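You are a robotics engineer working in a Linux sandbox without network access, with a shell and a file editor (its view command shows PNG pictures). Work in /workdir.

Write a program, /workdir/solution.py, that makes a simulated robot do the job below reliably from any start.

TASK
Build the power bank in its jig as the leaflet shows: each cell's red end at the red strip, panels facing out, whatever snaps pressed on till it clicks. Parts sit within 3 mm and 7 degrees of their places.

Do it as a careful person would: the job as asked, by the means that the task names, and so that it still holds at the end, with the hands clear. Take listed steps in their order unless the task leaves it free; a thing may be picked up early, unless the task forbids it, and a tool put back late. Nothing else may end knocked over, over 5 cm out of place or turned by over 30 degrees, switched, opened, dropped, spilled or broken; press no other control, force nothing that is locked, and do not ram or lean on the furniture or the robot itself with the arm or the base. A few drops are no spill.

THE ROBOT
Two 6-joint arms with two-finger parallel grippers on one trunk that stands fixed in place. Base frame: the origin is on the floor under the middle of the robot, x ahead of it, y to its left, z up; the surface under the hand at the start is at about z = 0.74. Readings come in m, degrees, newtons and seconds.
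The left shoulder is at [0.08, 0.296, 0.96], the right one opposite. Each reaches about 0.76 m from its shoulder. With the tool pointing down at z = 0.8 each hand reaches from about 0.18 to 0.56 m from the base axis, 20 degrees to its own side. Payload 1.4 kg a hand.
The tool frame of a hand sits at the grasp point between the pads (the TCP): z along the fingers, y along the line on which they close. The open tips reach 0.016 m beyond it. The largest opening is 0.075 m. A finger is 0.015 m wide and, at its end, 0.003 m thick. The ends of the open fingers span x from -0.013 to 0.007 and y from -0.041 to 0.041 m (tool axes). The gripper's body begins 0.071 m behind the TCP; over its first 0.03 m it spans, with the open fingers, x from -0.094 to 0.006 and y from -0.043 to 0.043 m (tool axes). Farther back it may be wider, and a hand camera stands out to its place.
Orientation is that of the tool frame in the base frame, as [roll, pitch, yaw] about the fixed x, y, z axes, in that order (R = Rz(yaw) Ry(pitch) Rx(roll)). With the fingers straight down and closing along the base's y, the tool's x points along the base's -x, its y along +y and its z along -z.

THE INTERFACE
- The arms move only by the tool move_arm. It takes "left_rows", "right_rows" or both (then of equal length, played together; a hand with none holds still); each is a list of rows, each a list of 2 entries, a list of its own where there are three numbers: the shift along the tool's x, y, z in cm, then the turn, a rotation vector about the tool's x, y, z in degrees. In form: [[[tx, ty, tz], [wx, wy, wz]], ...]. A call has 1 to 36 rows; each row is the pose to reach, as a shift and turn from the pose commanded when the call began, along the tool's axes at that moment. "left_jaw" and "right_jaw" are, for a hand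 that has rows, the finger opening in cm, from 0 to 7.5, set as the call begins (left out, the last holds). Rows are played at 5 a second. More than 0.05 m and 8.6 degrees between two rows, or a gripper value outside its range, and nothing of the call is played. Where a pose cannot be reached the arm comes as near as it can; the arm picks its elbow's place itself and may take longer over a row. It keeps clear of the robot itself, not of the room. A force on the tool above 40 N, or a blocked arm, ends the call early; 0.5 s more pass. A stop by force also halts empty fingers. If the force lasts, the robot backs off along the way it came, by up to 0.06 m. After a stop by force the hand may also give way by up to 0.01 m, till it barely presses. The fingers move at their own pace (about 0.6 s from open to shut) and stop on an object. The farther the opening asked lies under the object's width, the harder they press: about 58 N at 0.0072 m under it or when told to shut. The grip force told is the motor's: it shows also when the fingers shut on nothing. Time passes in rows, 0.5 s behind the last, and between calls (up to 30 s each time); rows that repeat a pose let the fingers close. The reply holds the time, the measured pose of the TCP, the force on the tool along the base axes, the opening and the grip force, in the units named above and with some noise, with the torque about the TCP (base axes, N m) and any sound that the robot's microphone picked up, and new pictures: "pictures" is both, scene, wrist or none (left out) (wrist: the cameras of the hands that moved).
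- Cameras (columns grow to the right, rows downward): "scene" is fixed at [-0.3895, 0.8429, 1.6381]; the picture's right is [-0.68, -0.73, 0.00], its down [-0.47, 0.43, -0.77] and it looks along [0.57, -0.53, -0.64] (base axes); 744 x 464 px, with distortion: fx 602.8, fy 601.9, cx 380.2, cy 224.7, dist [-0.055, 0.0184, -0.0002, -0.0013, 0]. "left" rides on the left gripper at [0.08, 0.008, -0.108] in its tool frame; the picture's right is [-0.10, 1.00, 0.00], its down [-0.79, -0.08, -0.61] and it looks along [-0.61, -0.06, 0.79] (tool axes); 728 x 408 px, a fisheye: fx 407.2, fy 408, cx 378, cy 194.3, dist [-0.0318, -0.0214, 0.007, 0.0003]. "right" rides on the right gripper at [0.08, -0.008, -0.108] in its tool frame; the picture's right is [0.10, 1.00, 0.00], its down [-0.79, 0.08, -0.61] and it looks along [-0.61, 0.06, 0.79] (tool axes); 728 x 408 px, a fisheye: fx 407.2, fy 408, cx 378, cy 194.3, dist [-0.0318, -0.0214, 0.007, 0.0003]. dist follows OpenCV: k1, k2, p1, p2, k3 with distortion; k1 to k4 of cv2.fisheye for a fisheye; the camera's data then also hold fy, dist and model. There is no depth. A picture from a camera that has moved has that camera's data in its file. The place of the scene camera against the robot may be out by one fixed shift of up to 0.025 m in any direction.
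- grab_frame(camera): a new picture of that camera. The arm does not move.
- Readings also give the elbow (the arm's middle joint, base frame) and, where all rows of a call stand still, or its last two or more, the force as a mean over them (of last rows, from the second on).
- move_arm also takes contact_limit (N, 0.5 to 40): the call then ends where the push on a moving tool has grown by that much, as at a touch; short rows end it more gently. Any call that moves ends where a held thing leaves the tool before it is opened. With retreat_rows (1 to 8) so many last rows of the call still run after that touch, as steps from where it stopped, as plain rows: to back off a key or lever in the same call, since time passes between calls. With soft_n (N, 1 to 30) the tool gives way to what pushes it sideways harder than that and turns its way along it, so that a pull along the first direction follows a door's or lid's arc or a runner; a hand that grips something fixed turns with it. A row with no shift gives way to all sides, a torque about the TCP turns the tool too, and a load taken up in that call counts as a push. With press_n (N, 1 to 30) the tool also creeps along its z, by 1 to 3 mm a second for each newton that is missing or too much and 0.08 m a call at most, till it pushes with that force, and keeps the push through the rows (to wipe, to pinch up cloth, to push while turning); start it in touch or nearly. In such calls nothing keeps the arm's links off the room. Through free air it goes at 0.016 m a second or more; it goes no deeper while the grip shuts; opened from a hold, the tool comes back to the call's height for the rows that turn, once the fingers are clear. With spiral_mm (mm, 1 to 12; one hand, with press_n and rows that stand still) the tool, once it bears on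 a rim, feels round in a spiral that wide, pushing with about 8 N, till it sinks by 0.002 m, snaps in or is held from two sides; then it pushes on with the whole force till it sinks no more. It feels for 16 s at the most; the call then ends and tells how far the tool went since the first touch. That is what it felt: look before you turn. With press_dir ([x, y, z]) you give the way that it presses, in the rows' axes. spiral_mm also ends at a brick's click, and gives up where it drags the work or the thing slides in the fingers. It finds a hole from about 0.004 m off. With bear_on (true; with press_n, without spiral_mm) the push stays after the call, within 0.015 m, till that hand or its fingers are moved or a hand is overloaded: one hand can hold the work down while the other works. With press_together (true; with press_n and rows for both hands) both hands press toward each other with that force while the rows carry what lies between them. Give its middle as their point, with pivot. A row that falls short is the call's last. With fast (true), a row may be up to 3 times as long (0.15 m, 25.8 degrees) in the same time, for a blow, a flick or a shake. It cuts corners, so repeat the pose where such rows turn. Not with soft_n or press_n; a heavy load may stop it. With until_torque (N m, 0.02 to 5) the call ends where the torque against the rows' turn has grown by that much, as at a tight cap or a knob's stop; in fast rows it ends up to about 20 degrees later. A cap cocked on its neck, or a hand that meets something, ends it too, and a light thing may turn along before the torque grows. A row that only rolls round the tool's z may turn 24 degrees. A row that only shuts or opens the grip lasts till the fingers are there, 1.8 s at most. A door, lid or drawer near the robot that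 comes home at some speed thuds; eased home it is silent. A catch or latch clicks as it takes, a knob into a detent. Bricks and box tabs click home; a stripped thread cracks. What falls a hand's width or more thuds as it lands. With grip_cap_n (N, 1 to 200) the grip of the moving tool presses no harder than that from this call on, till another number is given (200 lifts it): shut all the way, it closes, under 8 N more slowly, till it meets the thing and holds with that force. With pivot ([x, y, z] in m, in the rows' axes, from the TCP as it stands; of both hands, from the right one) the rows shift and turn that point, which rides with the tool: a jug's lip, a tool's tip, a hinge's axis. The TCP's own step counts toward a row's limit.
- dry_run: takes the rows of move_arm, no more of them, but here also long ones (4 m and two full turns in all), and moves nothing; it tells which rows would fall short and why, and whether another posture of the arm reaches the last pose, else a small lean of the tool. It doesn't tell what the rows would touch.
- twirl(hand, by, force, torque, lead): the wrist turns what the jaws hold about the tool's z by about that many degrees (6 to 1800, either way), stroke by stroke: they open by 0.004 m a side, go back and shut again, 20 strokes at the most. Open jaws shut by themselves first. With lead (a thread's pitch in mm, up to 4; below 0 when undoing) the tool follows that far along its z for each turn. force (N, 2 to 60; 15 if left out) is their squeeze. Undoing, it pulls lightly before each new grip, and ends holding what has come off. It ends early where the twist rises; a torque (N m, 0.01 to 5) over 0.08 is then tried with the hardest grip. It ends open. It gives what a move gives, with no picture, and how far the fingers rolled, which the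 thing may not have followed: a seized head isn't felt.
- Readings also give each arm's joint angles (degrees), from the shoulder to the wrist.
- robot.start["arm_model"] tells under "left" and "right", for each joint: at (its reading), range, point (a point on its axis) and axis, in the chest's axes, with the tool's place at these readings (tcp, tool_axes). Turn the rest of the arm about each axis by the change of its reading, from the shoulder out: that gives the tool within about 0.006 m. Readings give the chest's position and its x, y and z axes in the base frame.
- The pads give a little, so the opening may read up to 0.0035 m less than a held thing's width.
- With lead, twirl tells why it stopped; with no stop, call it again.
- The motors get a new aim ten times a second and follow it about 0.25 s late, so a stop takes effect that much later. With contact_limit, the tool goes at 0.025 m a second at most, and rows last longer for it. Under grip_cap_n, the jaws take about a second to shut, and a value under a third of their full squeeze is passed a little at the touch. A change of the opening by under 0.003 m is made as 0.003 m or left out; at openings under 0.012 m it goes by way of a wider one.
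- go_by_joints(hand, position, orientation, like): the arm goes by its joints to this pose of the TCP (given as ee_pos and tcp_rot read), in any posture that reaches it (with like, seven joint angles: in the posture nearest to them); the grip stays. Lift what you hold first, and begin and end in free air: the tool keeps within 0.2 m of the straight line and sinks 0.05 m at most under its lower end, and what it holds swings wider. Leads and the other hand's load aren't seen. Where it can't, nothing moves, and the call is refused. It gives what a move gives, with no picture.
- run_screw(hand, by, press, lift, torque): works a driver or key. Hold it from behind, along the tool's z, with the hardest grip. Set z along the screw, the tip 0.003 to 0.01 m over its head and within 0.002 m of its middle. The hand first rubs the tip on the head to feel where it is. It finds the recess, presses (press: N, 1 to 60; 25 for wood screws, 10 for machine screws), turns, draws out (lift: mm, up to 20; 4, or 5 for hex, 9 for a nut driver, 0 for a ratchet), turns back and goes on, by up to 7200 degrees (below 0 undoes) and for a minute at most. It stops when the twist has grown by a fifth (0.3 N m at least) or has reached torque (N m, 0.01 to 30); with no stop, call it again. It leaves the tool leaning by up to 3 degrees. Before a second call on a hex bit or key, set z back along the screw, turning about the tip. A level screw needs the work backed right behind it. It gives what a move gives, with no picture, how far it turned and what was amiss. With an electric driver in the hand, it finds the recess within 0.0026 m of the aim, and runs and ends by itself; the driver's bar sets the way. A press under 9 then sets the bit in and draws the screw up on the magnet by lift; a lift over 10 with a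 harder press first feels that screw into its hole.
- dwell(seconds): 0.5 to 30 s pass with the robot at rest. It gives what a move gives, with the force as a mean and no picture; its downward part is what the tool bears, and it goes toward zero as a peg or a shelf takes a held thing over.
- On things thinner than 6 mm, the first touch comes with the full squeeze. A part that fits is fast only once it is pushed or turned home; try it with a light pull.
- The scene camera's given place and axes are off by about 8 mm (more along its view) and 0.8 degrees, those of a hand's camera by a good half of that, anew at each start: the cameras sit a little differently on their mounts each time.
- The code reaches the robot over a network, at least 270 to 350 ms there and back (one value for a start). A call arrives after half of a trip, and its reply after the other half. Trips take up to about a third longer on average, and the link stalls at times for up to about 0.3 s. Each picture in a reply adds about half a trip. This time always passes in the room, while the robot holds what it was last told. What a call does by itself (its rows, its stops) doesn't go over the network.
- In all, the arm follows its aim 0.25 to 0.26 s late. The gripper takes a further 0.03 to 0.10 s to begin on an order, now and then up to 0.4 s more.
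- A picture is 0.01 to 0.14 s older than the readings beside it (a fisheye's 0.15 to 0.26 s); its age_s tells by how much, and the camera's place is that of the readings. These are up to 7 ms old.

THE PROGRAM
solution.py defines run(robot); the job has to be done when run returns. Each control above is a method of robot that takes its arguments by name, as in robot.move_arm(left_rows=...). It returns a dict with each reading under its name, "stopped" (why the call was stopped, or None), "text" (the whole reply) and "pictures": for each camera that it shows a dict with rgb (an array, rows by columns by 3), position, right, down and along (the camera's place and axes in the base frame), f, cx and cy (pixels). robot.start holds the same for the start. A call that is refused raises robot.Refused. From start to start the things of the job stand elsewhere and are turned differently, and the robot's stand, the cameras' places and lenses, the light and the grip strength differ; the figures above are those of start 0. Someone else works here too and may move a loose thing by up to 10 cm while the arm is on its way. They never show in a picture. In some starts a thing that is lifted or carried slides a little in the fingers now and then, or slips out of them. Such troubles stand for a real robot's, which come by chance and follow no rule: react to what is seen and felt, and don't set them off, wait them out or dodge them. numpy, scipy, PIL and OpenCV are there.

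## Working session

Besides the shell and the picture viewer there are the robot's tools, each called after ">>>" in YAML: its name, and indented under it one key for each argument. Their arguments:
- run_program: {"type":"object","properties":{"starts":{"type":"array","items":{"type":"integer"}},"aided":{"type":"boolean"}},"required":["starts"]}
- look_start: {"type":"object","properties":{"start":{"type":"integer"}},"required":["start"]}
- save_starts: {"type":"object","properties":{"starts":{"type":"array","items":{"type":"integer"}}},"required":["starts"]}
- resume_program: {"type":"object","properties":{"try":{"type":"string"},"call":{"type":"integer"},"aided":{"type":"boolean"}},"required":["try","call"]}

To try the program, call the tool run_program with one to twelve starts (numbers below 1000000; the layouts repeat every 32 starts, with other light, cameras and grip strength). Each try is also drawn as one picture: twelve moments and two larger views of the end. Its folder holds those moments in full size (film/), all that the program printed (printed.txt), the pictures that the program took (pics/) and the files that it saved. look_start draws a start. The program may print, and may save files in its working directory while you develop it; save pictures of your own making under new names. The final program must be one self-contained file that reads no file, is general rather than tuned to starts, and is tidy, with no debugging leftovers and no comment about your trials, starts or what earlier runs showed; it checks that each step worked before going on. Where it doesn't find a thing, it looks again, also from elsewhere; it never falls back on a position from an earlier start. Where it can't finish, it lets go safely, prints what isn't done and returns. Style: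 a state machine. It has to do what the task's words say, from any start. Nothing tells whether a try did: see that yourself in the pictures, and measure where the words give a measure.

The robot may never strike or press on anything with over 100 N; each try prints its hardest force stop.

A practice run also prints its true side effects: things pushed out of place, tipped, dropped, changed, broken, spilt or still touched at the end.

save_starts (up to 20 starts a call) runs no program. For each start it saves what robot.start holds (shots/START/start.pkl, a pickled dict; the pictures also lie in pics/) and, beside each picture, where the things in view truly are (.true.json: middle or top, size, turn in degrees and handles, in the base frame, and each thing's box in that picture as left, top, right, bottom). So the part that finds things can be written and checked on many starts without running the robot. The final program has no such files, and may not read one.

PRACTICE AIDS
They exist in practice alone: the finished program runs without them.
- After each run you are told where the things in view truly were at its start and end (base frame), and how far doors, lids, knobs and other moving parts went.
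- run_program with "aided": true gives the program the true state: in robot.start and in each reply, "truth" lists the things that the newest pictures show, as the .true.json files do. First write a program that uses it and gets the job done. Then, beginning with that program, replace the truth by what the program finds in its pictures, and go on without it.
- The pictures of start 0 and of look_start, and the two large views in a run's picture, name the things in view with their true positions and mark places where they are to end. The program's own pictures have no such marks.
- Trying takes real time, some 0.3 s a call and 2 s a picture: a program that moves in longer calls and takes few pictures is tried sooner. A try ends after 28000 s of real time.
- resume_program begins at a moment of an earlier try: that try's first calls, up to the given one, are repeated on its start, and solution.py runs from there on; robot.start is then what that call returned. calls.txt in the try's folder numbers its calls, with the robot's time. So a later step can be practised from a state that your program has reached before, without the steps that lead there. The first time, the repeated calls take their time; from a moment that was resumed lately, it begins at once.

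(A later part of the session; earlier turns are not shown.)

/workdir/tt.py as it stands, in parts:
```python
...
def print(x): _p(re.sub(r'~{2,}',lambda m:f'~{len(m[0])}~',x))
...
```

>>> run_program:
  starts: [1012,1013,1014,1015,1016,1017,1018,1019,1020,1021,1022,1023]
  aided: false

```text
start 1012: the program ran to its end; ended at 1147 s after 577 calls; force stops 0; side effects: none; picture: runs/042_start1012/film.png
truly, at the start (base frame, m): black contact strip middle [0.583, 0.4, 0.757], turned -90.0 degrees; red contact strip middle [0.629, 0.4, 0.757], turned -90.0 degrees; white lamp panel middle [0.509, -0.1, 0.76], turned -90.0 degrees; orange port panel middle [0.509, -0.15, 0.76], turned -90.0 degrees; green circuit board middle [0.509, -0.215, 0.761], turned -90.0 degrees; green cell middle [0.49, 0.606, 0.749], turned -73.0 degrees; green cell middle [0.509, 0.472, 0.758], turned -90.0 degrees; green cell middle [0.369, 0.354, 0.749], turned -26.0 degrees; green cell middle [0.509, 0.376, 0.758], turned -90.0 degrees; green cell middle [0.32, 0.24, 0.749], turned 15.0 degrees; green cell middle [0.411, 0.225, 0.749], turned 44.0 degrees; charge display middle [0.396, -0.189, 0.747], turned -112.0 degrees; yellow cell bar middle [0.584, -0.22, 0.758], turned -90.0 degrees; yellow cell bar middle [0.632, -0.22, 0.758], turned -90.0 degrees; power bank lid middle [0.662, 0.082, 0.762], turned -116.0 degrees; red lamp button middle [0.483, -0.412, 0.745], turned 77.0 degrees
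truly, at the end (base frame, m): white lamp panel middle [0.521, 0.193, 0.761], turned -90.0 degrees; orange port panel middle [0.523, -0.014, 0.761], turned -89.0 degrees; power bank lid middle [0.522, 0.089, 0.782], turned -89.0 degrees; red lamp button middle [0.521, 0.167, 0.783], turned -52.0 degrees; cell board middle [0.562, 0.4, 0.747], turned -90.0 degrees
The power bank is built.

start 1013: the program ran to its end; ended at 1450 s after 672 calls; force stops 0; side effects: none; picture: runs/042_start1013/film.png
truly, at the start (base frame, m): black contact strip middle [0.591, 0.406, 0.757], turned -91.0 degrees; red contact strip middle [0.637, 0.405, 0.757], turned -91.0 degrees; white lamp panel middle [0.459, -0.148, 0.76], turned -95.0 degrees; orange port panel middle [0.455, -0.197, 0.76], turned -95.0 degrees; green circuit board middle [0.449, -0.262, 0.761], turned -95.0 degrees; green cell middle [0.429, 0.483, 0.749], turned 56.0 degrees; green cell middle [0.279, 0.456, 0.749], turned 12.0 degrees; green cell middle [0.528, 0.439, 0.76], turned 103.0 degrees; green cell middle [0.417, 0.232, 0.749], turned 138.0 degrees; green cell middle [0.459, 0.292, 0.754], turned 85.0 degrees; green cell middle [0.5, 0.251, 0.749], turned 86.0 degrees; charge display middle [0.571, -0.092, 0.747], turned 61.0 degrees; yellow cell bar middle [0.524, -0.274, 0.758], turned -95.0 degrees; yellow cell bar middle [0.572, -0.278, 0.758], turned -95.0 degrees; power bank lid middle [0.739, 0.043, 0.762], turned -92.0 degrees; red lamp button middle [0.352, 0.125, 0.745], turned 81.0 degrees
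truly, at the end (base frame, m): orange port panel middle [0.521, -0.012, 0.761], turned -90.0 degrees; power bank lid middle [0.521, 0.091, 0.782], turned -90.0 degrees; red lamp button middle [0.521, 0.169, 0.783], turned -119.0 degrees; cell board middle [0.57, 0.406, 0.747], turned -91.0 degrees; kit board middle [0.503, -0.274, 0.748], turned -95.0 degrees
The power bank is built.

start 1014: the program ran to its end; ended at 954 s after 492 calls; force stops 0; side effects: none; picture: runs/042_start1014/film.png
truly, at the start (base frame, m): black contact strip middle [0.553, 0.294, 0.757], turned -88.0 degrees; red contact strip middle [0.599, 0.295, 0.757], turned -88.0 degrees; white lamp panel middle [0.415, -0.274, 0.76], turned -110.0 degrees; orange port panel middle [0.398, -0.321, 0.76], turned -110.0 degrees; green circuit board middle [0.377, -0.383, 0.761], turned -110.0 degrees; green cell middle [0.269, 0.297, 0.749], turned -157.0 degrees; green cell middle [0.477, 0.363, 0.758], turned -88.0 degrees; green cell middle [0.478, 0.315, 0.758], turned -88.0 degrees; green cell middle [0.48, 0.267, 0.758], turned -88.0 degrees; green cell middle [0.467, 0.22, 0.759], turned 94.0 degrees; green cell middle [0.308, -0.057, 0.749], turned 98.0 degrees; charge display middle [0.661, -0.423, 0.747], turned -26.0 degrees; yellow cell bar middle [0.446, -0.412, 0.758], turned -110.0 degrees; yellow cell bar middle [0.491, -0.429, 0.758], turned -110.0 degrees; power bank lid middle [0.599, -0.015, 0.762], turned -98.0 degrees; red lamp button middle [0.557, -0.187, 0.745], turned 2.0 degrees
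truly, at the end (base frame, m): black contact strip middle [0.437, -0.042, 0.758], turned -90.0 degrees; red contact strip middle [0.507, -0.042, 0.758], turned -90.0 degrees; white lamp panel middle [0.471, 0.044, 0.761], turned -89.0 degrees; orange port panel middle [0.472, -0.164, 0.761], turned -90.0 degrees; green circuit board middle [0.472, -0.14, 0.758], turned -89.0 degrees; green cell middle [0.472, -0.098, 0.758], turned -90.0 degrees; green cell middle [0.472, -0.075, 0.758], turned -90.0 degrees; green cell middle [0.472, -0.053, 0.758], turned -90.0 degrees; green cell middle [0.471, -0.031, 0.758], turned -90.0 degrees; green cell middle [0.471, 0.013, 0.758], turned -90.0 degrees; green cell middle [0.471, -0.009, 0.758], turned -90.0 degrees; charge display middle [0.472, -0.131, 0.764], turned 90.0 degrees; yellow cell bar middle [0.456, -0.042, 0.77], turned -89.0 degrees; yellow cell bar middle [0.488, -0.042, 0.77], turned -89.0 degrees; power bank lid middle [0.472, -0.06, 0.782], turned -89.0 degrees; red lamp button middle [0.471, 0.018, 0.783], turned 17.0 degrees
The power bank is built.

start 1015: the program ran to its end; ended at 1034 s after 523 calls; force stops 0; side effects: none; picture: runs/042_start1015/film.png
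truly, at the start (base frame, m): black contact strip middle [0.577, 0.313, 0.757], turned -97.0 degrees; red contact strip middle [0.623, 0.307, 0.757], turned -97.0 degrees; white lamp panel middle [0.428, -0.191, 0.76], turned -89.0 degrees; orange port panel middle [0.429, -0.241, 0.76], turned -89.0 degrees; green circuit board middle [0.43, -0.306, 0.761], turned -89.0 degrees; green cell middle [0.555, 0.438, 0.758], turned 92.0 degrees; green cell middle [0.513, 0.393, 0.758], turned -97.0 degrees; green cell middle [0.336, 0.236, 0.749], turned -6.0 degrees; green cell middle [0.52, 0.317, 0.757], turned 72.0 degrees; green cell middle [0.372, 0.328, 0.749], turned 146.0 degrees; green cell middle [0.465, 0.162, 0.749], turned 95.0 degrees; charge display middle [0.357, -0.403, 0.747], turned -19.0 degrees; yellow cell bar middle [0.505, -0.31, 0.758], turned -89.0 degrees; yellow cell bar middle [0.553, -0.309, 0.758], turned -89.0 degrees; power bank lid middle [0.637, 0.003, 0.762], turned -112.0 degrees; red lamp button middle [0.668, -0.213, 0.745], turned -35.0 degrees
truly, at the end (base frame, m): black contact strip middle [0.437, 0.007, 0.758], turned -90.0 degrees; red contact strip middle [0.507, 0.008, 0.758], turned 90.0 degrees; white lamp panel middle [0.472, 0.093, 0.761], turned -90.0 degrees; orange port panel middle [0.473, -0.114, 0.761], turned -90.0 degrees; green circuit board middle [0.472, -0.09, 0.758], turned -89.0 degrees; green cell middle [0.473, 0.041, 0.758], turned -90.0 degrees; green cell middle [0.473, -0.026, 0.758], turned -90.0 degrees; green cell middle [0.473, -0.048, 0.758], turned -90.0 degrees; green cell middle [0.473, 0.063, 0.758], turned -90.0 degrees; green cell middle [0.473, 0.019, 0.758], turned -90.0 degrees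; green cell middle [0.473, -0.004, 0.758], turned 90.0 degrees; charge display middle [0.472, -0.081, 0.764], turned 90.0 degrees; yellow cell bar middle [0.457, 0.007, 0.77], turned -90.0 degrees; yellow cell bar middle [0.489, 0.007, 0.77], turned -89.0 degrees; power bank lid middle [0.473, -0.011, 0.782], turned -89.0 degrees; red lamp button middle [0.472, 0.067, 0.783], turned 28.0 degrees
The power bank is built.

start 1016: the program ran to its end; ended at 976 s after 496 calls; force stops 0; side effects: none; picture: runs/042_start1016/film.png
truly, at the start (base frame, m): black contact strip middle [0.503, 0.401, 0.757], turned -88.0 degrees; red contact strip middle [0.549, 0.402, 0.757], turned -88.0 degrees; white lamp panel middle [0.443, -0.102, 0.76], turned -91.0 degrees; orange port panel middle [0.442, -0.152, 0.76], turned -91.0 degrees; green circuit board middle [0.441, -0.217, 0.761], turned -91.0 degrees; green cell middle [0.341, 0.581, 0.749], turned 70.0 degrees; green cell middle [0.427, 0.471, 0.758], turned -88.0 degrees; green cell middle [0.429, 0.423, 0.758], turned -88.0 degrees; green cell middle [0.43, 0.375, 0.758], turned -88.0 degrees; green cell middle [0.407, 0.301, 0.758], turned -44.0 degrees; green cell middle [0.259, 0.19, 0.749], turned 44.0 degrees; charge display middle [0.336, -0.094, 0.747], turned -131.0 degrees; yellow cell bar middle [0.516, -0.223, 0.758], turned -91.0 degrees; yellow cell bar middle [0.564, -0.224, 0.758], turned -91.0 degrees; power bank lid middle [0.599, 0.103, 0.762], turned 84.0 degrees; red lamp button middle [0.43, -0.05, 0.75], turned 116.0 degrees
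truly, at the end (base frame, m): white lamp panel middle [0.421, 0.193, 0.761], turned -90.0 degrees; orange port panel middle [0.422, -0.014, 0.761], turned -90.0 degrees; power bank lid middle [0.421, 0.09, 0.782], turned -90.0 degrees; red lamp button middle [0.421, 0.168, 0.783], turned 55.0 degrees; cell board middle [0.483, 0.401, 0.747], turned -89.0 degrees
The power bank is built.

start 1017: the program ran to its end; ended at 1045 s after 529 calls; force stops 0; side effects: none; picture: runs/042_start1017/film.png
truly, at the start (base frame, m): black contact strip middle [0.483, 0.3, 0.757], turned -90.0 degrees; red contact strip middle [0.529, 0.3, 0.757], turned -90.0 degrees; white lamp panel middle [0.374, -0.18, 0.76], turned -85.0 degrees; orange port panel middle [0.379, -0.23, 0.76], turned -85.0 degrees; green circuit board middle [0.385, -0.294, 0.761], turned -85.0 degrees; green cell middle [0.32, 0.502, 0.749], turned -118.0 degrees; green cell middle [0.389, 0.419, 0.76], turned -63.0 degrees; green cell middle [0.23, 0.249, 0.749], turned -123.0 degrees; green cell middle [0.3, 0.311, 0.749], turned 72.0 degrees; green cell middle [0.409, 0.228, 0.758], turned -90.0 degrees; green cell middle [0.405, 0.145, 0.754], turned -138.0 degrees; charge display middle [0.582, -0.24, 0.747], turned 155.0 degrees; yellow cell bar middle [0.46, -0.292, 0.758], turned -85.0 degrees; yellow cell bar middle [0.508, -0.288, 0.758], turned -85.0 degrees; power bank lid middle [0.587, -0.011, 0.762], turned -66.0 degrees; red lamp button middle [0.274, -0.459, 0.745], turned 166.0 degrees
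truly, at the end (base frame, m): black contact strip middle [0.387, 0.007, 0.758], turned -89.0 degrees; red contact strip middle [0.457, 0.008, 0.758], turned -90.0 degrees; white lamp panel middle [0.421, 0.093, 0.761], turned -89.0 degrees; orange port panel middle [0.423, -0.114, 0.761], turned -89.0 degrees; green cell middle [0.422, -0.048, 0.758], turned -89.0 degrees; green cell middle [0.422, -0.003, 0.758], turned -90.0 degrees; green cell middle [0.422, 0.041, 0.758], turned 90.0 degrees; green cell middle [0.421, 0.063, 0.758], turned -89.0 degrees; green cell middle [0.422, -0.025, 0.758], turned -90.0 degrees; green cell middle [0.422, 0.019, 0.758], turned -90.0 degrees; charge display middle [0.422, -0.08, 0.764], turned -90.0 degrees; yellow cell bar middle [0.406, 0.008, 0.77], turned -89.0 degrees; yellow cell bar middle [0.438, 0.008, 0.77], turned -90.0 degrees; power bank lid middle [0.422, -0.01, 0.782], turned -89.0 degrees; red lamp button middle [0.421, 0.068, 0.783], turned 5.0 degrees; kit board middle [0.439, -0.295, 0.748], turned -85.0 degrees
The power bank is built.

start 1018: the program ran to its end; ended at 1153 s after 570 calls; force stops 0; side effects: none; picture: runs/042_start1018/film.png
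truly, at the start (base frame, m): black contact strip middle [0.596, 0.469, 0.757], turned -111.0 degrees; red contact strip middle [0.639, 0.453, 0.757], turned -111.0 degrees; white lamp panel middle [0.462, -0.089, 0.76], turned -91.0 degrees; orange port panel middle [0.461, -0.139, 0.76], turned -91.0 degrees; green circuit board middle [0.461, -0.204, 0.761], turned -91.0 degrees; green cell middle [0.565, 0.573, 0.757], turned -22.0 degrees; green cell middle [0.241, 0.481, 0.749], turned -22.0 degrees; green cell middle [0.535, 0.518, 0.758], turned -111.0 degrees; green cell middle [0.518, 0.473, 0.758], turned -111.0 degrees; green cell middle [0.475, 0.409, 0.759], turned 18.0 degrees; green cell middle [0.28, 0.252, 0.749], turned 166.0 degrees; charge display middle [0.578, 0.044, 0.747], turned -18.0 degrees; yellow cell bar middle [0.536, -0.21, 0.758], turned -91.0 degrees; yellow cell bar middle [0.584, -0.21, 0.758], turned -91.0 degrees; power bank lid middle [0.684, 0.107, 0.762], turned -80.0 degrees; red lamp button middle [0.337, -0.01, 0.745], turned -52.0 degrees
truly, at the end (base frame, m): orange port panel middle [0.473, 0.037, 0.761], turned -90.0 degrees; power bank lid middle [0.472, 0.141, 0.782], turned -90.0 degrees; red lamp button middle [0.471, 0.219, 0.783], turned 105.0 degrees; cell board middle [0.575, 0.475, 0.747], turned -111.0 degrees
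The power bank is built.

start 1019: the program ran to its end; ended at 1003 s after 508 calls; force stops 0; side effects: none; picture: runs/042_start1019/film.png
truly, at the start (base frame, m): black contact strip middle [0.534, 0.323, 0.757], turned -95.0 degrees; red contact strip middle [0.58, 0.319, 0.757], turned -95.0 degrees; white lamp panel middle [0.496, -0.223, 0.76], turned -102.0 degrees; orange port panel middle [0.485, -0.272, 0.76], turned -102.0 degrees; green circuit board middle [0.472, -0.336, 0.761], turned -102.0 degrees; green cell middle [0.515, 0.547, 0.749], turned 154.0 degrees; green cell middle [0.438, 0.403, 0.759], turned 113.0 degrees; green cell middle [0.462, 0.353, 0.758], turned -95.0 degrees; green cell middle [0.459, 0.305, 0.758], turned -95.0 degrees; green cell middle [0.258, 0.182, 0.749], turned -8.0 degrees; green cell middle [0.533, 0.1, 0.749], turned 123.0 degrees; charge display middle [0.285, -0.369, 0.747], turned 140.0 degrees; yellow cell bar middle [0.544, -0.357, 0.758], turned -102.0 degrees; yellow cell bar middle [0.591, -0.367, 0.758], turned -102.0 degrees; power bank lid middle [0.612, -0.061, 0.762], turned 92.0 degrees; red lamp button middle [0.49, -0.415, 0.753], turned 136.0 degrees
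truly, at the end (base frame, m): black contact strip middle [0.387, 0.008, 0.758], turned -90.0 degrees; red contact strip middle [0.456, 0.008, 0.758], turned -90.0 degrees; white lamp panel middle [0.422, 0.093, 0.761], turned -90.0 degrees; orange port panel middle [0.421, -0.114, 0.761], turned -90.0 degrees; green cell middle [0.421, 0.019, 0.758], turned -90.0 degrees; green cell middle [0.421, 0.063, 0.758], turned -90.0 degrees; green cell middle [0.421, -0.004, 0.758], turned -90.0 degrees; green cell middle [0.421, -0.026, 0.758], turned -90.0 degrees; green cell middle [0.421, -0.048, 0.758], turned -90.0 degrees; green cell middle [0.421, 0.041, 0.758], turned -90.0 degrees; yellow cell bar middle [0.405, 0.007, 0.77], turned -90.0 degrees; yellow cell bar middle [0.437, 0.007, 0.77], turned 90.0 degrees; power bank lid middle [0.421, -0.011, 0.782], turned -89.0 degrees; red lamp button middle [0.42, 0.067, 0.783], turned -41.0 degrees; kit board middle [0.523, -0.352, 0.748], turned -102.0 degrees; cell board middle [0.514, 0.325, 0.747], turned -95.0 degrees
The power bank is built.

start 1020: the program ran to its end; ended at 1012 s after 521 calls; force stops 0; side effects: none; picture: runs/042_start1020/film.png
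truly, at the start (base frame, m): black contact strip middle [0.483, 0.45, 0.757], turned -90.0 degrees; red contact strip middle [0.529, 0.45, 0.757], turned -90.0 degrees; white lamp panel middle [0.412, -0.039, 0.76], turned -89.0 degrees; orange port panel middle [0.412, -0.089, 0.76], turned -89.0 degrees; green circuit board middle [0.414, -0.154, 0.761], turned -89.0 degrees; green cell middle [0.47, 0.636, 0.749], turned 88.0 degrees; green cell middle [0.433, 0.574, 0.76], turned 167.0 degrees; green cell middle [0.338, 0.477, 0.753], turned -92.0 degrees; green cell middle [0.429, 0.447, 0.757], turned 67.0 degrees; green cell middle [0.409, 0.378, 0.758], turned -90.0 degrees; green cell middle [0.421, 0.308, 0.757], turned -35.0 degrees; charge display middle [0.504, -0.368, 0.747], turned -74.0 degrees; yellow cell bar middle [0.489, -0.157, 0.758], turned -89.0 degrees; yellow cell bar middle [0.537, -0.157, 0.758], turned -89.0 degrees; power bank lid middle [0.639, 0.218, 0.762], turned -85.0 degrees; red lamp button middle [0.333, -0.22, 0.745], turned -97.0 degrees
truly, at the end (base frame, m): white lamp panel middle [0.423, 0.243, 0.761], turned -90.0 degrees; power bank lid middle [0.423, 0.139, 0.782], turned -90.0 degrees; red lamp button middle [0.423, 0.217, 0.783], turned -133.0 degrees; cell board middle [0.463, 0.45, 0.747], turned -90.0 degrees
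The power bank is built.

start 1021: the program ran to its end; ended at 952 s after 493 calls; force stops 0; side effects: none; picture: runs/042_start1021/film.png
truly, at the start (base frame, m): black contact strip middle [0.54, 0.333, 0.757], turned -72.0 degrees; red contact strip middle [0.584, 0.348, 0.757], turned -72.0 degrees; white lamp panel middle [0.413, -0.193, 0.76], turned -77.0 degrees; orange port panel middle [0.424, -0.242, 0.76], turned -77.0 degrees; green circuit board middle [0.439, -0.305, 0.761], turned -77.0 degrees; green cell middle [0.433, 0.425, 0.758], turned -72.0 degrees; green cell middle [0.303, 0.383, 0.749], turned -2.0 degrees; green cell middle [0.463, 0.333, 0.758], turned -72.0 degrees; green cell middle [0.478, 0.288, 0.758], turned -72.0 degrees; green cell middle [0.243, 0.147, 0.749], turned -95.0 degrees; green cell middle [0.432, 0.19, 0.749], turned 77.0 degrees; charge display middle [0.254, -0.047, 0.747], turned 87.0 degrees; yellow cell bar middle [0.513, -0.293, 0.758], turned -77.0 degrees; yellow cell bar middle [0.56, -0.282, 0.758], turned -77.0 degrees; power bank lid middle [0.548, -0.004, 0.762], turned -91.0 degrees; red lamp button middle [0.279, -0.132, 0.745], turned 62.0 degrees
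truly, at the end (base frame, m): black contact strip middle [0.387, 0.008, 0.758], turned -90.0 degrees; red contact strip middle [0.456, 0.007, 0.758], turned 91.0 degrees; white lamp panel middle [0.421, 0.093, 0.761], turned -90.0 degrees; orange port panel middle [0.423, -0.114, 0.761], turned -89.0 degrees; green cell middle [0.422, -0.026, 0.758], turned -90.0 degrees; green cell middle [0.422, -0.048, 0.758], turned -90.0 degrees; green cell middle [0.422, 0.018, 0.758], turned -90.0 degrees; green cell middle [0.421, 0.041, 0.758], turned -90.0 degrees; green cell middle [0.422, -0.004, 0.758], turned -90.0 degrees; green cell middle [0.421, 0.063, 0.758], turned -90.0 degrees; yellow cell bar middle [0.406, 0.007, 0.77], turned -90.0 degrees; yellow cell bar middle [0.438, 0.007, 0.77], turned -90.0 degrees; power bank lid middle [0.422, -0.011, 0.782], turned -90.0 degrees; red lamp button middle [0.422, 0.068, 0.785], turned -108.0 degrees; kit board middle [0.493, -0.298, 0.748], turned -77.0 degrees; cell board middle [0.522, 0.327, 0.747], turned -72.0 degrees
The power bank is built.

start 1022: the program ran to its end; ended at 1160 s after 579 calls; force stops 0; side effects: none; picture: runs/042_start1022/film.png
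truly, at the start (base frame, m): black contact strip middle [0.5, 0.42, 0.757], turned -89.0 degrees; red contact strip middle [0.546, 0.42, 0.757], turned -89.0 degrees; white lamp panel middle [0.349, -0.12, 0.76], turned -105.0 degrees; orange port panel middle [0.336, -0.169, 0.76], turned -105.0 degrees; green circuit board middle [0.319, -0.231, 0.761], turned -105.0 degrees; green cell middle [0.495, 0.626, 0.749], turned 68.0 degrees; green cell middle [0.426, 0.491, 0.758], turned -89.0 degrees; green cell middle [0.334, 0.476, 0.749], turned 34.0 degrees; green cell middle [0.24, 0.259, 0.749], turned 7.0 degrees; green cell middle [0.427, 0.347, 0.758], turned -89.0 degrees; green cell middle [0.461, 0.23, 0.749], turned 65.0 degrees; charge display middle [0.463, -0.339, 0.747], turned 163.0 degrees; yellow cell bar middle [0.391, -0.256, 0.758], turned -105.0 degrees; yellow cell bar middle [0.437, -0.268, 0.758], turned -105.0 degrees; power bank lid middle [0.603, 0.076, 0.762], turned 85.0 degrees; red lamp button middle [0.526, -0.27, 0.745], turned -62.0 degrees
truly, at the end (base frame, m): orange port panel middle [0.423, -0.014, 0.761], turned -90.0 degrees; power bank lid middle [0.422, 0.089, 0.782], turned -90.0 degrees; red lamp button middle [0.421, 0.168, 0.785], turned -67.0 degrees; cell board middle [0.48, 0.42, 0.747], turned -89.0 degrees; kit board middle [0.37, -0.251, 0.748], turned -105.0 degrees
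The power bank is built.

start 1023: the program ran to its end; ended at 1184 s after 565 calls; force stops 0; side effects: none; picture: runs/042_start1023/film.png
truly, at the start (base frame, m): black contact strip middle [0.594, 0.335, 0.757], turned -93.0 degrees; red contact strip middle [0.64, 0.333, 0.757], turned -93.0 degrees; white lamp panel middle [0.473, -0.139, 0.76], turned -102.0 degrees; orange port panel middle [0.463, -0.188, 0.76], turned -102.0 degrees; green circuit board middle [0.45, -0.252, 0.761], turned -102.0 degrees; green cell middle [0.613, 0.579, 0.749], turned 82.0 degrees; green cell middle [0.37, 0.466, 0.749], turned 144.0 degrees; green cell middle [0.514, 0.385, 0.757], turned 87.0 degrees; green cell middle [0.507, 0.341, 0.757], turned 110.0 degrees; green cell middle [0.533, 0.276, 0.761], turned 76.0 degrees; green cell middle [0.325, 0.24, 0.749], turned -144.0 degrees; charge display middle [0.664, -0.203, 0.747], turned 51.0 degrees; yellow cell bar middle [0.522, -0.272, 0.758], turned -102.0 degrees; yellow cell bar middle [0.569, -0.282, 0.758], turned -102.0 degrees; power bank lid middle [0.653, 0.035, 0.762], turned -87.0 degrees; red lamp button middle [0.46, -0.211, 0.753], turned 171.0 degrees
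truly, at the end (base frame, m): orange port panel middle [0.521, -0.064, 0.761], turned -90.0 degrees; power bank lid middle [0.521, 0.039, 0.782], turned -90.0 degrees; red lamp button middle [0.522, 0.117, 0.783], turned 130.0 degrees; kit board middle [0.5, -0.269, 0.748], turned -102.0 degrees
The power bank is built.
```

```bash
cd /workdir && BARS=1 python3 inside.py '042_*' && cp v/a.png v/bars.png && python3 inside.py '042_*' && cp v/a.png v/cells.png && python3 -c "
from PIL import Image
for n in ('v/bars.png','v/cells.png'): print(Image.open(n).size)"; cat inside.py | head -80
```

```text
(1470, 896)
(1470, 896)
# top views of the housing from a run's own pictures: the late one that shows the cells best
import os,sys,glob,json,re,cv2,numpy as np
H={}
for f in glob.glob('runs/03[456]_*/trace.txt'):
    m=re.search(r'overview (\S+) (\S+)',open(f).read()); H[int(re.search(r'start(\d+)',f)[1])%32]=float(m[1])/1e3,float(m[2])/1e3
def ortho(png,c,s=1.9):
    J=json.load(open(png[:-3]+'json')); im=cv2.imread(png)
    u,v=np.meshgrid(np.arange(-128,128,1/s),np.arange(-58,58,1/s)); P=np.stack([c[0]-v/1e3,c[1]-u/1e3,0*u+.767],-1)-J['position']
    Q=P@np.array([J['right'],J['down'],J['along']]).T; r=np.hypot(Q[...,0],Q[...,1]); a=np.arctan2(r,Q[...,2]); k=J['dist']; b=a*(1+a**2*(k[0]+a**2*(k[1]+a**2*(k[2]+a**2*k[3]))))/r
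    x=Q[...,0]*b*J['f']+J['cx']; y=Q[...,1]*b*J['fy']+J['cy']; x[a>1.2]=-9
    return cv2.remap(im,x.astype('f4'),y.astype('f4'),cv2.INTER_LINEAR),np.linalg.norm(np.array(J['position'])-[*c,.767])
ims=[]
for d in sorted(sum([glob.glob('runs/'+a) for a in sys.argv[1:]],[])):
    n=int(d.split('start')[1]); best=(-1,)
    F=sorted(f for f in glob.glob(d+'/pics/*.png') if 'scene' not in f)
    for png in F[len(F)//2:]:
        o,r=ortho(png,H[n%32],.5)
        if r>.3: continue
        b,g,R=np.moveaxis(np.log(o.astype(float)+4),-1,0); green=(g-R>.2)&(g-b>.1); red=(R-g>.9)
        cols=lambda m,r0,r1:np.array([m[r0:r1,int(64+(-18+(i-2.5)*22.17)/2)-3:][:,:6].mean() for i in range(6)])
        yellow=((g-b>1.1)&(R-g<.4))[15:43,20:90].mean(); orange=((g-b>.8)&(R-g>.55))[14:44,110:122].mean()
        sc=np.minimum(cols(green,18,46),.3).min()+np.minimum(cols(red,8,20),.25).min()+min(orange,.1)*2+min(yellow,.2)*.3+.2*(.3-r)
        if os.environ.get('BARS'):
            Y=(g-b>1.1)&(R-g<.4); blue=(b-g>.15)[20:38,92:106].mean()
            sc=min(Y[15:28,20:90].mean(),Y[31:44,20:90].mean(),.3)+min(cols(green,18,46).mean(),.05)*2+min(blue,.1)+.3*(.3-r)
        if sc>best[0]: best=sc,png
    o=ortho(best[1],H[n%32])[0]; cv2.putText(o,f"{n} {best[1].split('/')[-1][:3]}",(3,13),0,.5,(255,255,255),1); ims.append(np.pad(o,((0,3),(0,3),(0,0))))
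while len(ims)%3: ims.append(ims[0]*0)
cv2.imwrite('v/a.png',np.vstack([np.hstack(ims[i:i+3]) for i in range(0,len(ims),3)]))
```

View /workdir/v/bars.png

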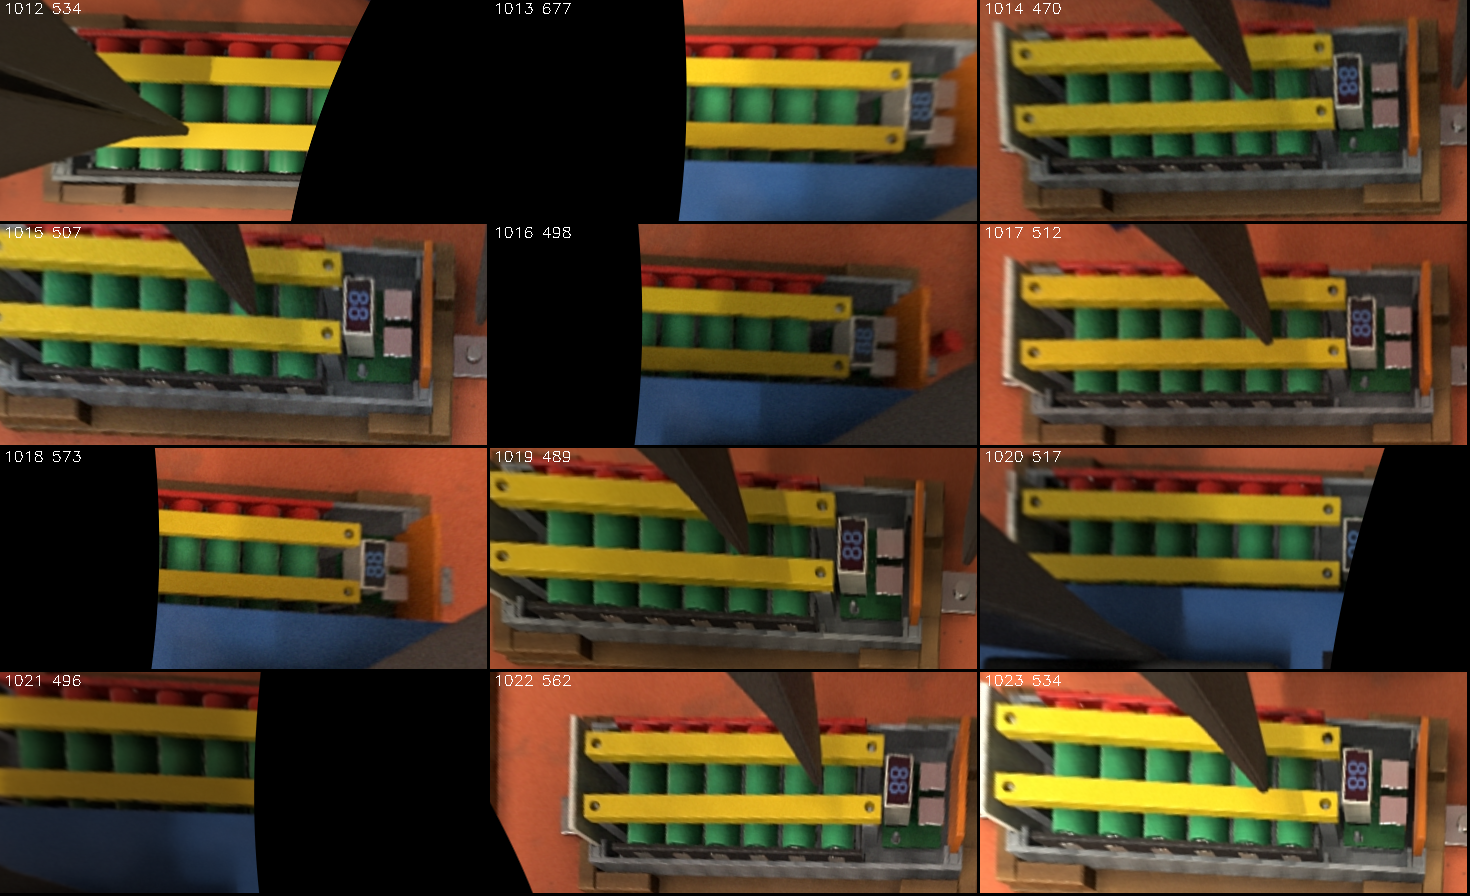

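View /workdir/v/cells.png

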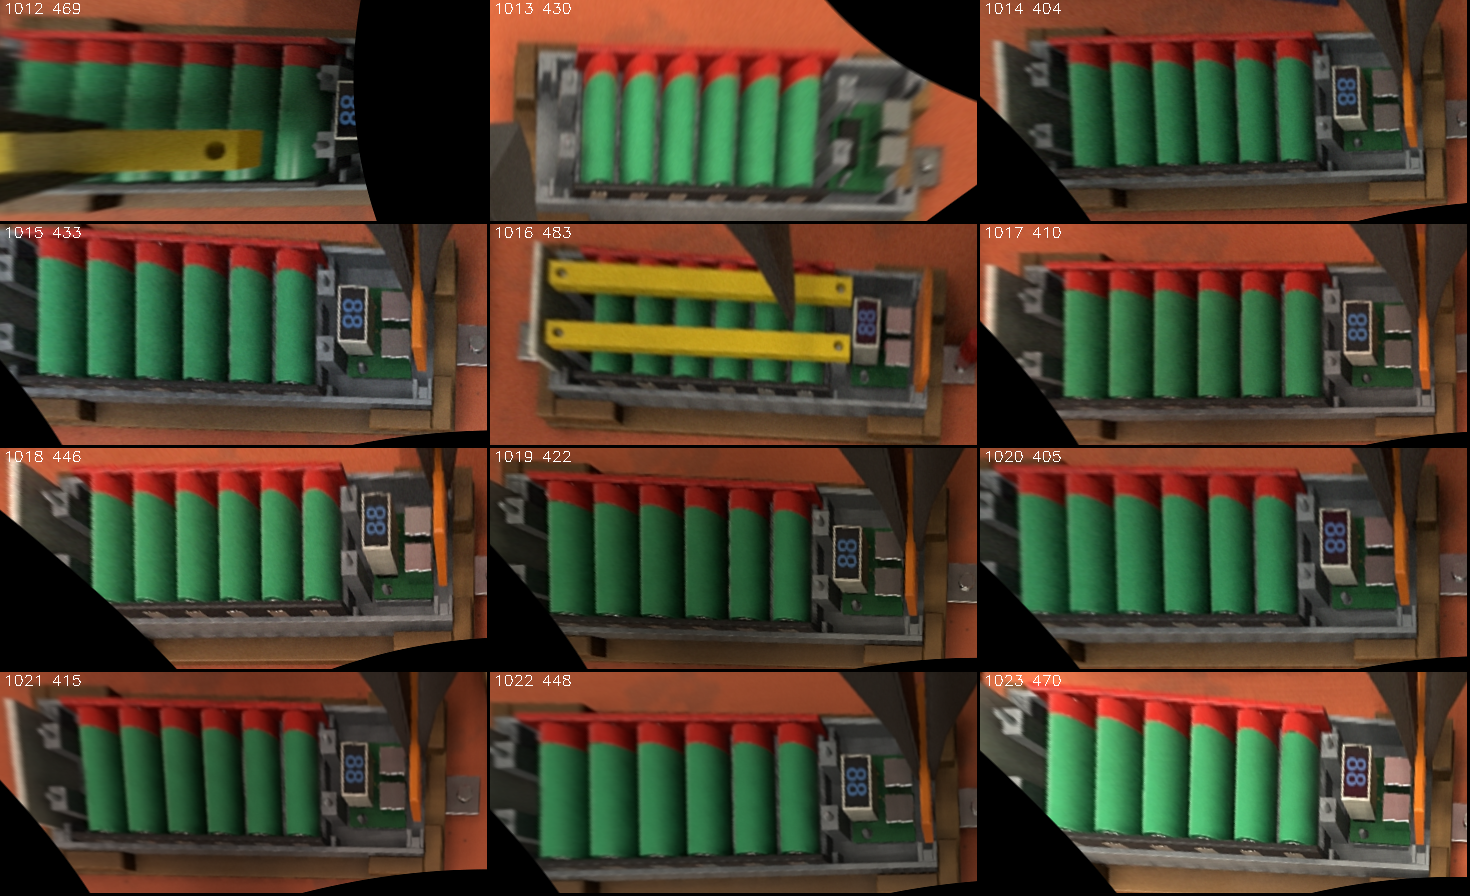

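```bash
cd /workdir && ls runs/042_start1021 runs/042_start1021/film; head -c 1200 runs/042_start1021/calls.txt; echo; tail -5 runs/042_start1021/calls.txt | cut -c1-400; for d in runs/042_*; do echo $d $(grep -ci 'click' $d/calls.txt) $(grep -ci 'thud' $d/calls.txt) $(grep -ci 'stopped' $d/calls.txt); done
```

```text
runs/042_start1021:
calls.txt
film
film.png
pics
printed.txt
solution.py

runs/042_start1021/film:
00_0s.png
01_24s.png
02_99s.png
03_126s.png
04_188s.png
05_232s.png
06_322s.png
07_397s.png
08_547s.png
09_676s.png
10_879s.png
11_952s.png
1 1.8 s go_by_joints
2 3.9 s go_by_joints
3 5.5 s move_arm
4 6.6 s move_arm
5 8.7 s move_arm
6 9.8 s move_arm
7 11.8 s move_arm
8 12.8 s move_arm
9 14.8 s move_arm
10 15.8 s move_arm
11 18.8 s move_arm
12 19.8 s move_arm
13 22.4 s move_arm
14 24.1 s move_arm
15 25.2 s move_arm
16 27.4 s move_arm
17 28.4 s move_arm
18 30.3 s move_arm
19 31.4 s move_arm
20 33.3 s move_arm
21 34.4 s move_arm
22 37.4 s move_arm
23 38.4 s move_arm
24 41.0 s move_arm
25 75.4 s move_arm
26 76.4 s move_arm
27 79.2 s move_arm
28 80.7 s move_arm
29 81.7 s move_arm
30 83.7 s move_arm
31 84.7 s move_arm
32 85.8 s move_arm
33 87.0 s move_arm
34 89.4 s move_arm
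35 90.4 s move_arm
36 98.7 s move_arm
37 102.5 s move_arm
38 103.5 s move_arm
39 105.5 s move_arm
40 106.5 s move_arm
41 107.5 s move_arm
42 108.6 s move_arm
43 111.3 s move_arm
44 112.6 s move_arm
45 114.6 s move_arm
46 116.6 s move_arm
47 118.7 s move_arm
48 120.7 s move_arm
49 122.8 s move_arm
50 124.8 s move_arm
51 125.8 s move_arm
52 126.9 s move_arm
53 128.7 s move_arm
54 130.2 s move_arm
55 131.2 s move_arm
56 135.7 s move_arm
57 136.8 s move_arm
58 139.6 s move_arm
59 141.0 s move_arm
60 142.0 s move_arm
61 143.9 s move_arm
62 145.1 s move_arm
63 
489 937.5 s move_arm
490 939.5 s move_arm
491 942.7 s move_arm
492 944.3 s move_arm
493 951.8 s move_arm
runs/042_start1012 0 0 0
runs/042_start1013 0 0 0
runs/042_start1014 0 0 0
runs/042_start1015 0 0 0
runs/042_start1016 0 0 0
runs/042_start1017 0 0 0
runs/042_start1018 0 0 0
runs/042_start1019 0 0 0
runs/042_start1020 0 0 0
runs/042_start1021 0 0 0
runs/042_start1022 0 0 0
runs/042_start1023 0 0 0
```

View /workdir/runs/042_start1021/film.png

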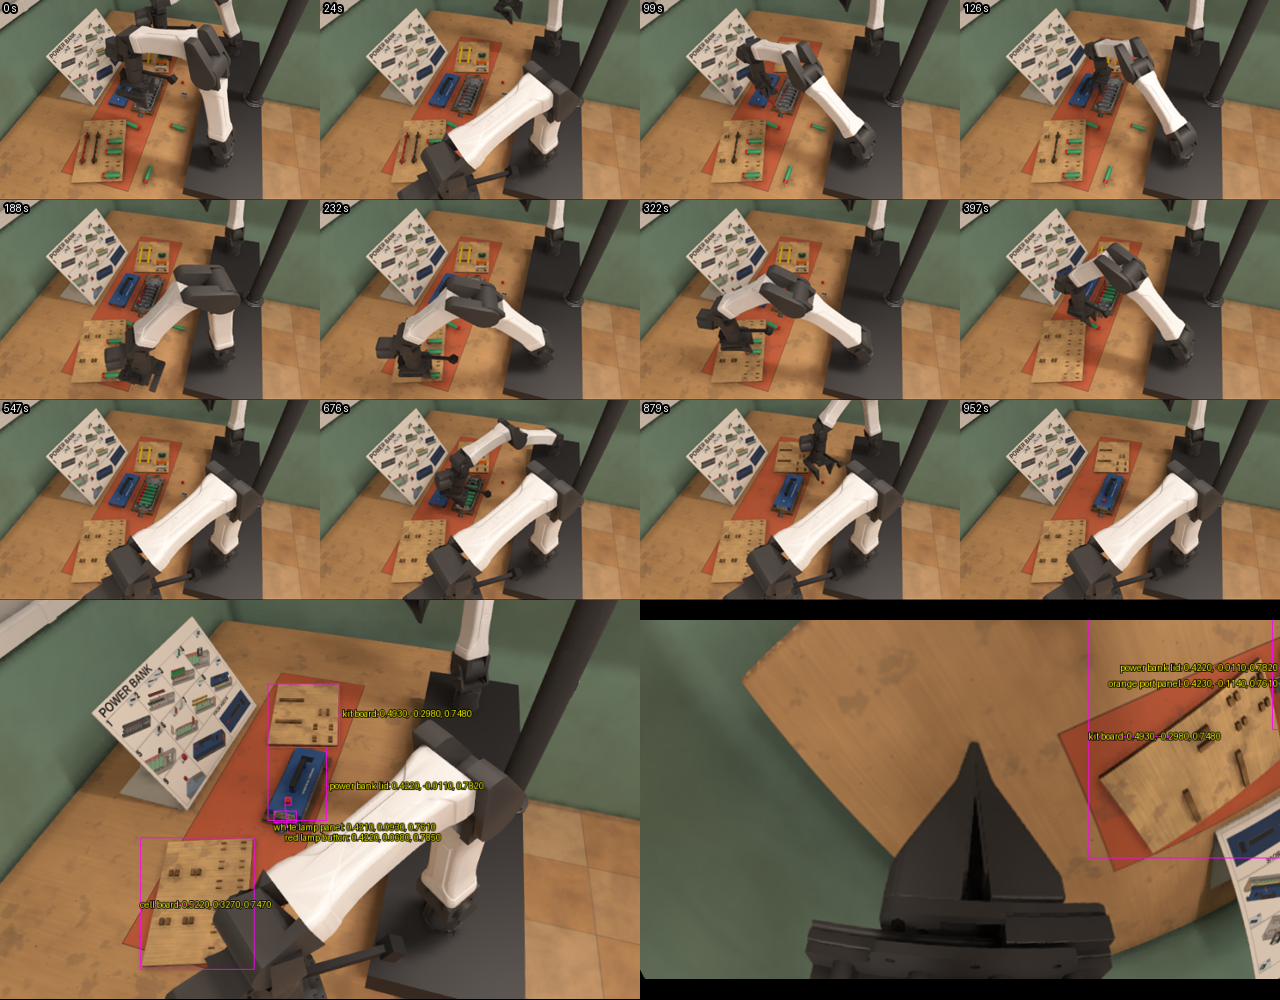

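```bash
cd /workdir && grep -n -i 'button' solution.py | cut -c1-200
```

```text
623:def button_shape():
1037:def button_kind():
1044:    return Kind("button", button_shape(), ["red"], grasps, [(-78.2, 0, 43.1)], guides, quarter_turns(Y, [3, 2]), spins,
1052:             panel_kind("port panel", port_panel_shape(), "orange", 1), bar_kind(), lid_kind(), button_kind()]
```

```bash
cd /workdir && sed -n 620,632p solution.py; sed -n 1035,1053p solution.py; cat verify.py; sed -n 1,200p src/trace.py | head -90
```

```text
                                (0, 105.2, -30, 30, 9, 33.2, ORANGE)])


def button_shape():
    return Shape(cylinders=[(2, (0, 0, 0), 7.35, 5.25, RED), (2, (0, 0, -5.25), 3.0, 0.03, BORE)], step=1)


# ---------------------------------------------------------------- the arms' geometry

SHOULDER, UPPER_ARM, FOREARM, ELBOW_OFFSET, WRIST, HAND, TCP_OFFSET = 0.02, 0.264, 0.245, 0.06, 0.074, 0.1663, 0.0443
JOINT_LOW = np.array([-140, -88, 24, -88, -88, -118]) * DEG
JOINT_HIGH = np.array([140, 118, 175, 88, 88, 118]) * DEG
STIFFNESS = np.array([80, 78, 78, 11, 10, 10.0])


def button_kind():
    grasps = Grasps().all_round(14.7, [(2.5, 0.6), (0.5, 1.2), (-1.5, 2)])
    grasps.from_above(Y, 14.7, [(0, 0, -3.7, 0), (0, 0, -2.5, 0.3)])
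    for down in X, -X:
        grasps.from_above(Y, 14.7, [(5 * down[0], 0, z, 0.3 + (z / 4) ** 2) for z in (0, 2, 3.5)], down)
    guides = Guides(5.4, 5.4, 2, 1.5, 1.5, (0, 3), (4.5, -2.5, 3), "tapped")
    spins = [turn(Z, angle * DEG) for angle in range(0, 360, 20)]
    return Kind("button", button_shape(), ["red"], grasps, [(-78.2, 0, 43.1)], guides, quarter_turns(Y, [3, 2]), spins,
                [turn(Y, np.pi)], [np.eye(4)] + [spin @ turn(Y, np.pi / 2) for spin in spins[:9]], Z)


def kinds_in_order():
    """The kinds of parts by name, in the order of the leaflet."""
    kinds = [strip_kind("red strip", RED, "red", 1), strip_kind("black strip", BLACK, "black", -1), cell_kind(), board_kind(),
             display_kind(), panel_kind("lamp panel", lamp_panel_shape(), "pale", -1),
             panel_kind("port panel", port_panel_shape(), "orange", 1), bar_kind(), lid_kind(), button_kind()]
    return {kind.name: kind for kind in kinds}
# aided runs: last true pose of each inner part near its seat, against the lid's final place
import sys,glob,pickle,numpy as np
S={'red contact strip':[(-18,34.8,17.6)],'black contact strip':[(-18,-34.8,17.6)],'green cell':[(-18+(i-2.5)*22.17,0,18) for i in range(6)],'green circuit board':[(80,0,18)],'charge display':[(71,0,24.3)],'white lamp panel':[(-103.4,0,21.4)],'orange port panel':[(103.4,0,21.4)],'yellow cell bar':[(-18,16,30.2),(-18,-16,30.2)],'power bank lid':[(0,0,41.6)],'red lamp button':[(-78.2,0,43.1)]}
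for d in sorted(sum([glob.glob('runs/'+a) for a in sys.argv[1:]],[])):
    L=pickle.load(open(d+'/log.pkl','rb')); T=[t for _,_,r in L for t in r.get('truth') or []]
    lid=[t for t in T if 'lid' in t['name']][-1]; c=np.array(lid['centre']); out=[]; worst=0
    for n,seats in S.items():
        for x,y,z in seats:
            p=np.array([c[0]+y/1e3,c[1]-x/1e3,.74+z/1e3]); near=[t for t in T if t['name']==n and np.linalg.norm((np.array(t['centre'])-p)[:2])<.01]
            if not near: out.append(n+' unseen'); continue
            t=near[-1]; e=np.linalg.norm(np.array(t['centre'])-p)*1e3; m=180 if n.split()[-1] in('strip','bar','display') else 360
            a=0 if 'button' in n else abs((t['yaw']+90+m/2+180*(t['tilt']>90))%m-m/2); tl=0 if 'cell' in n and 'bar' not in n else t['tilt']
            worst=max(worst,e)
            if e>3 or a>5 or tl>5: out.append(f"{n} {e:.1f}mm yaw{t['yaw']} tilt{t['tilt']}")
    print(d[5:],f'worst {worst:.1f}',out)sed: can't read src/trace.py: No such file or directory
```

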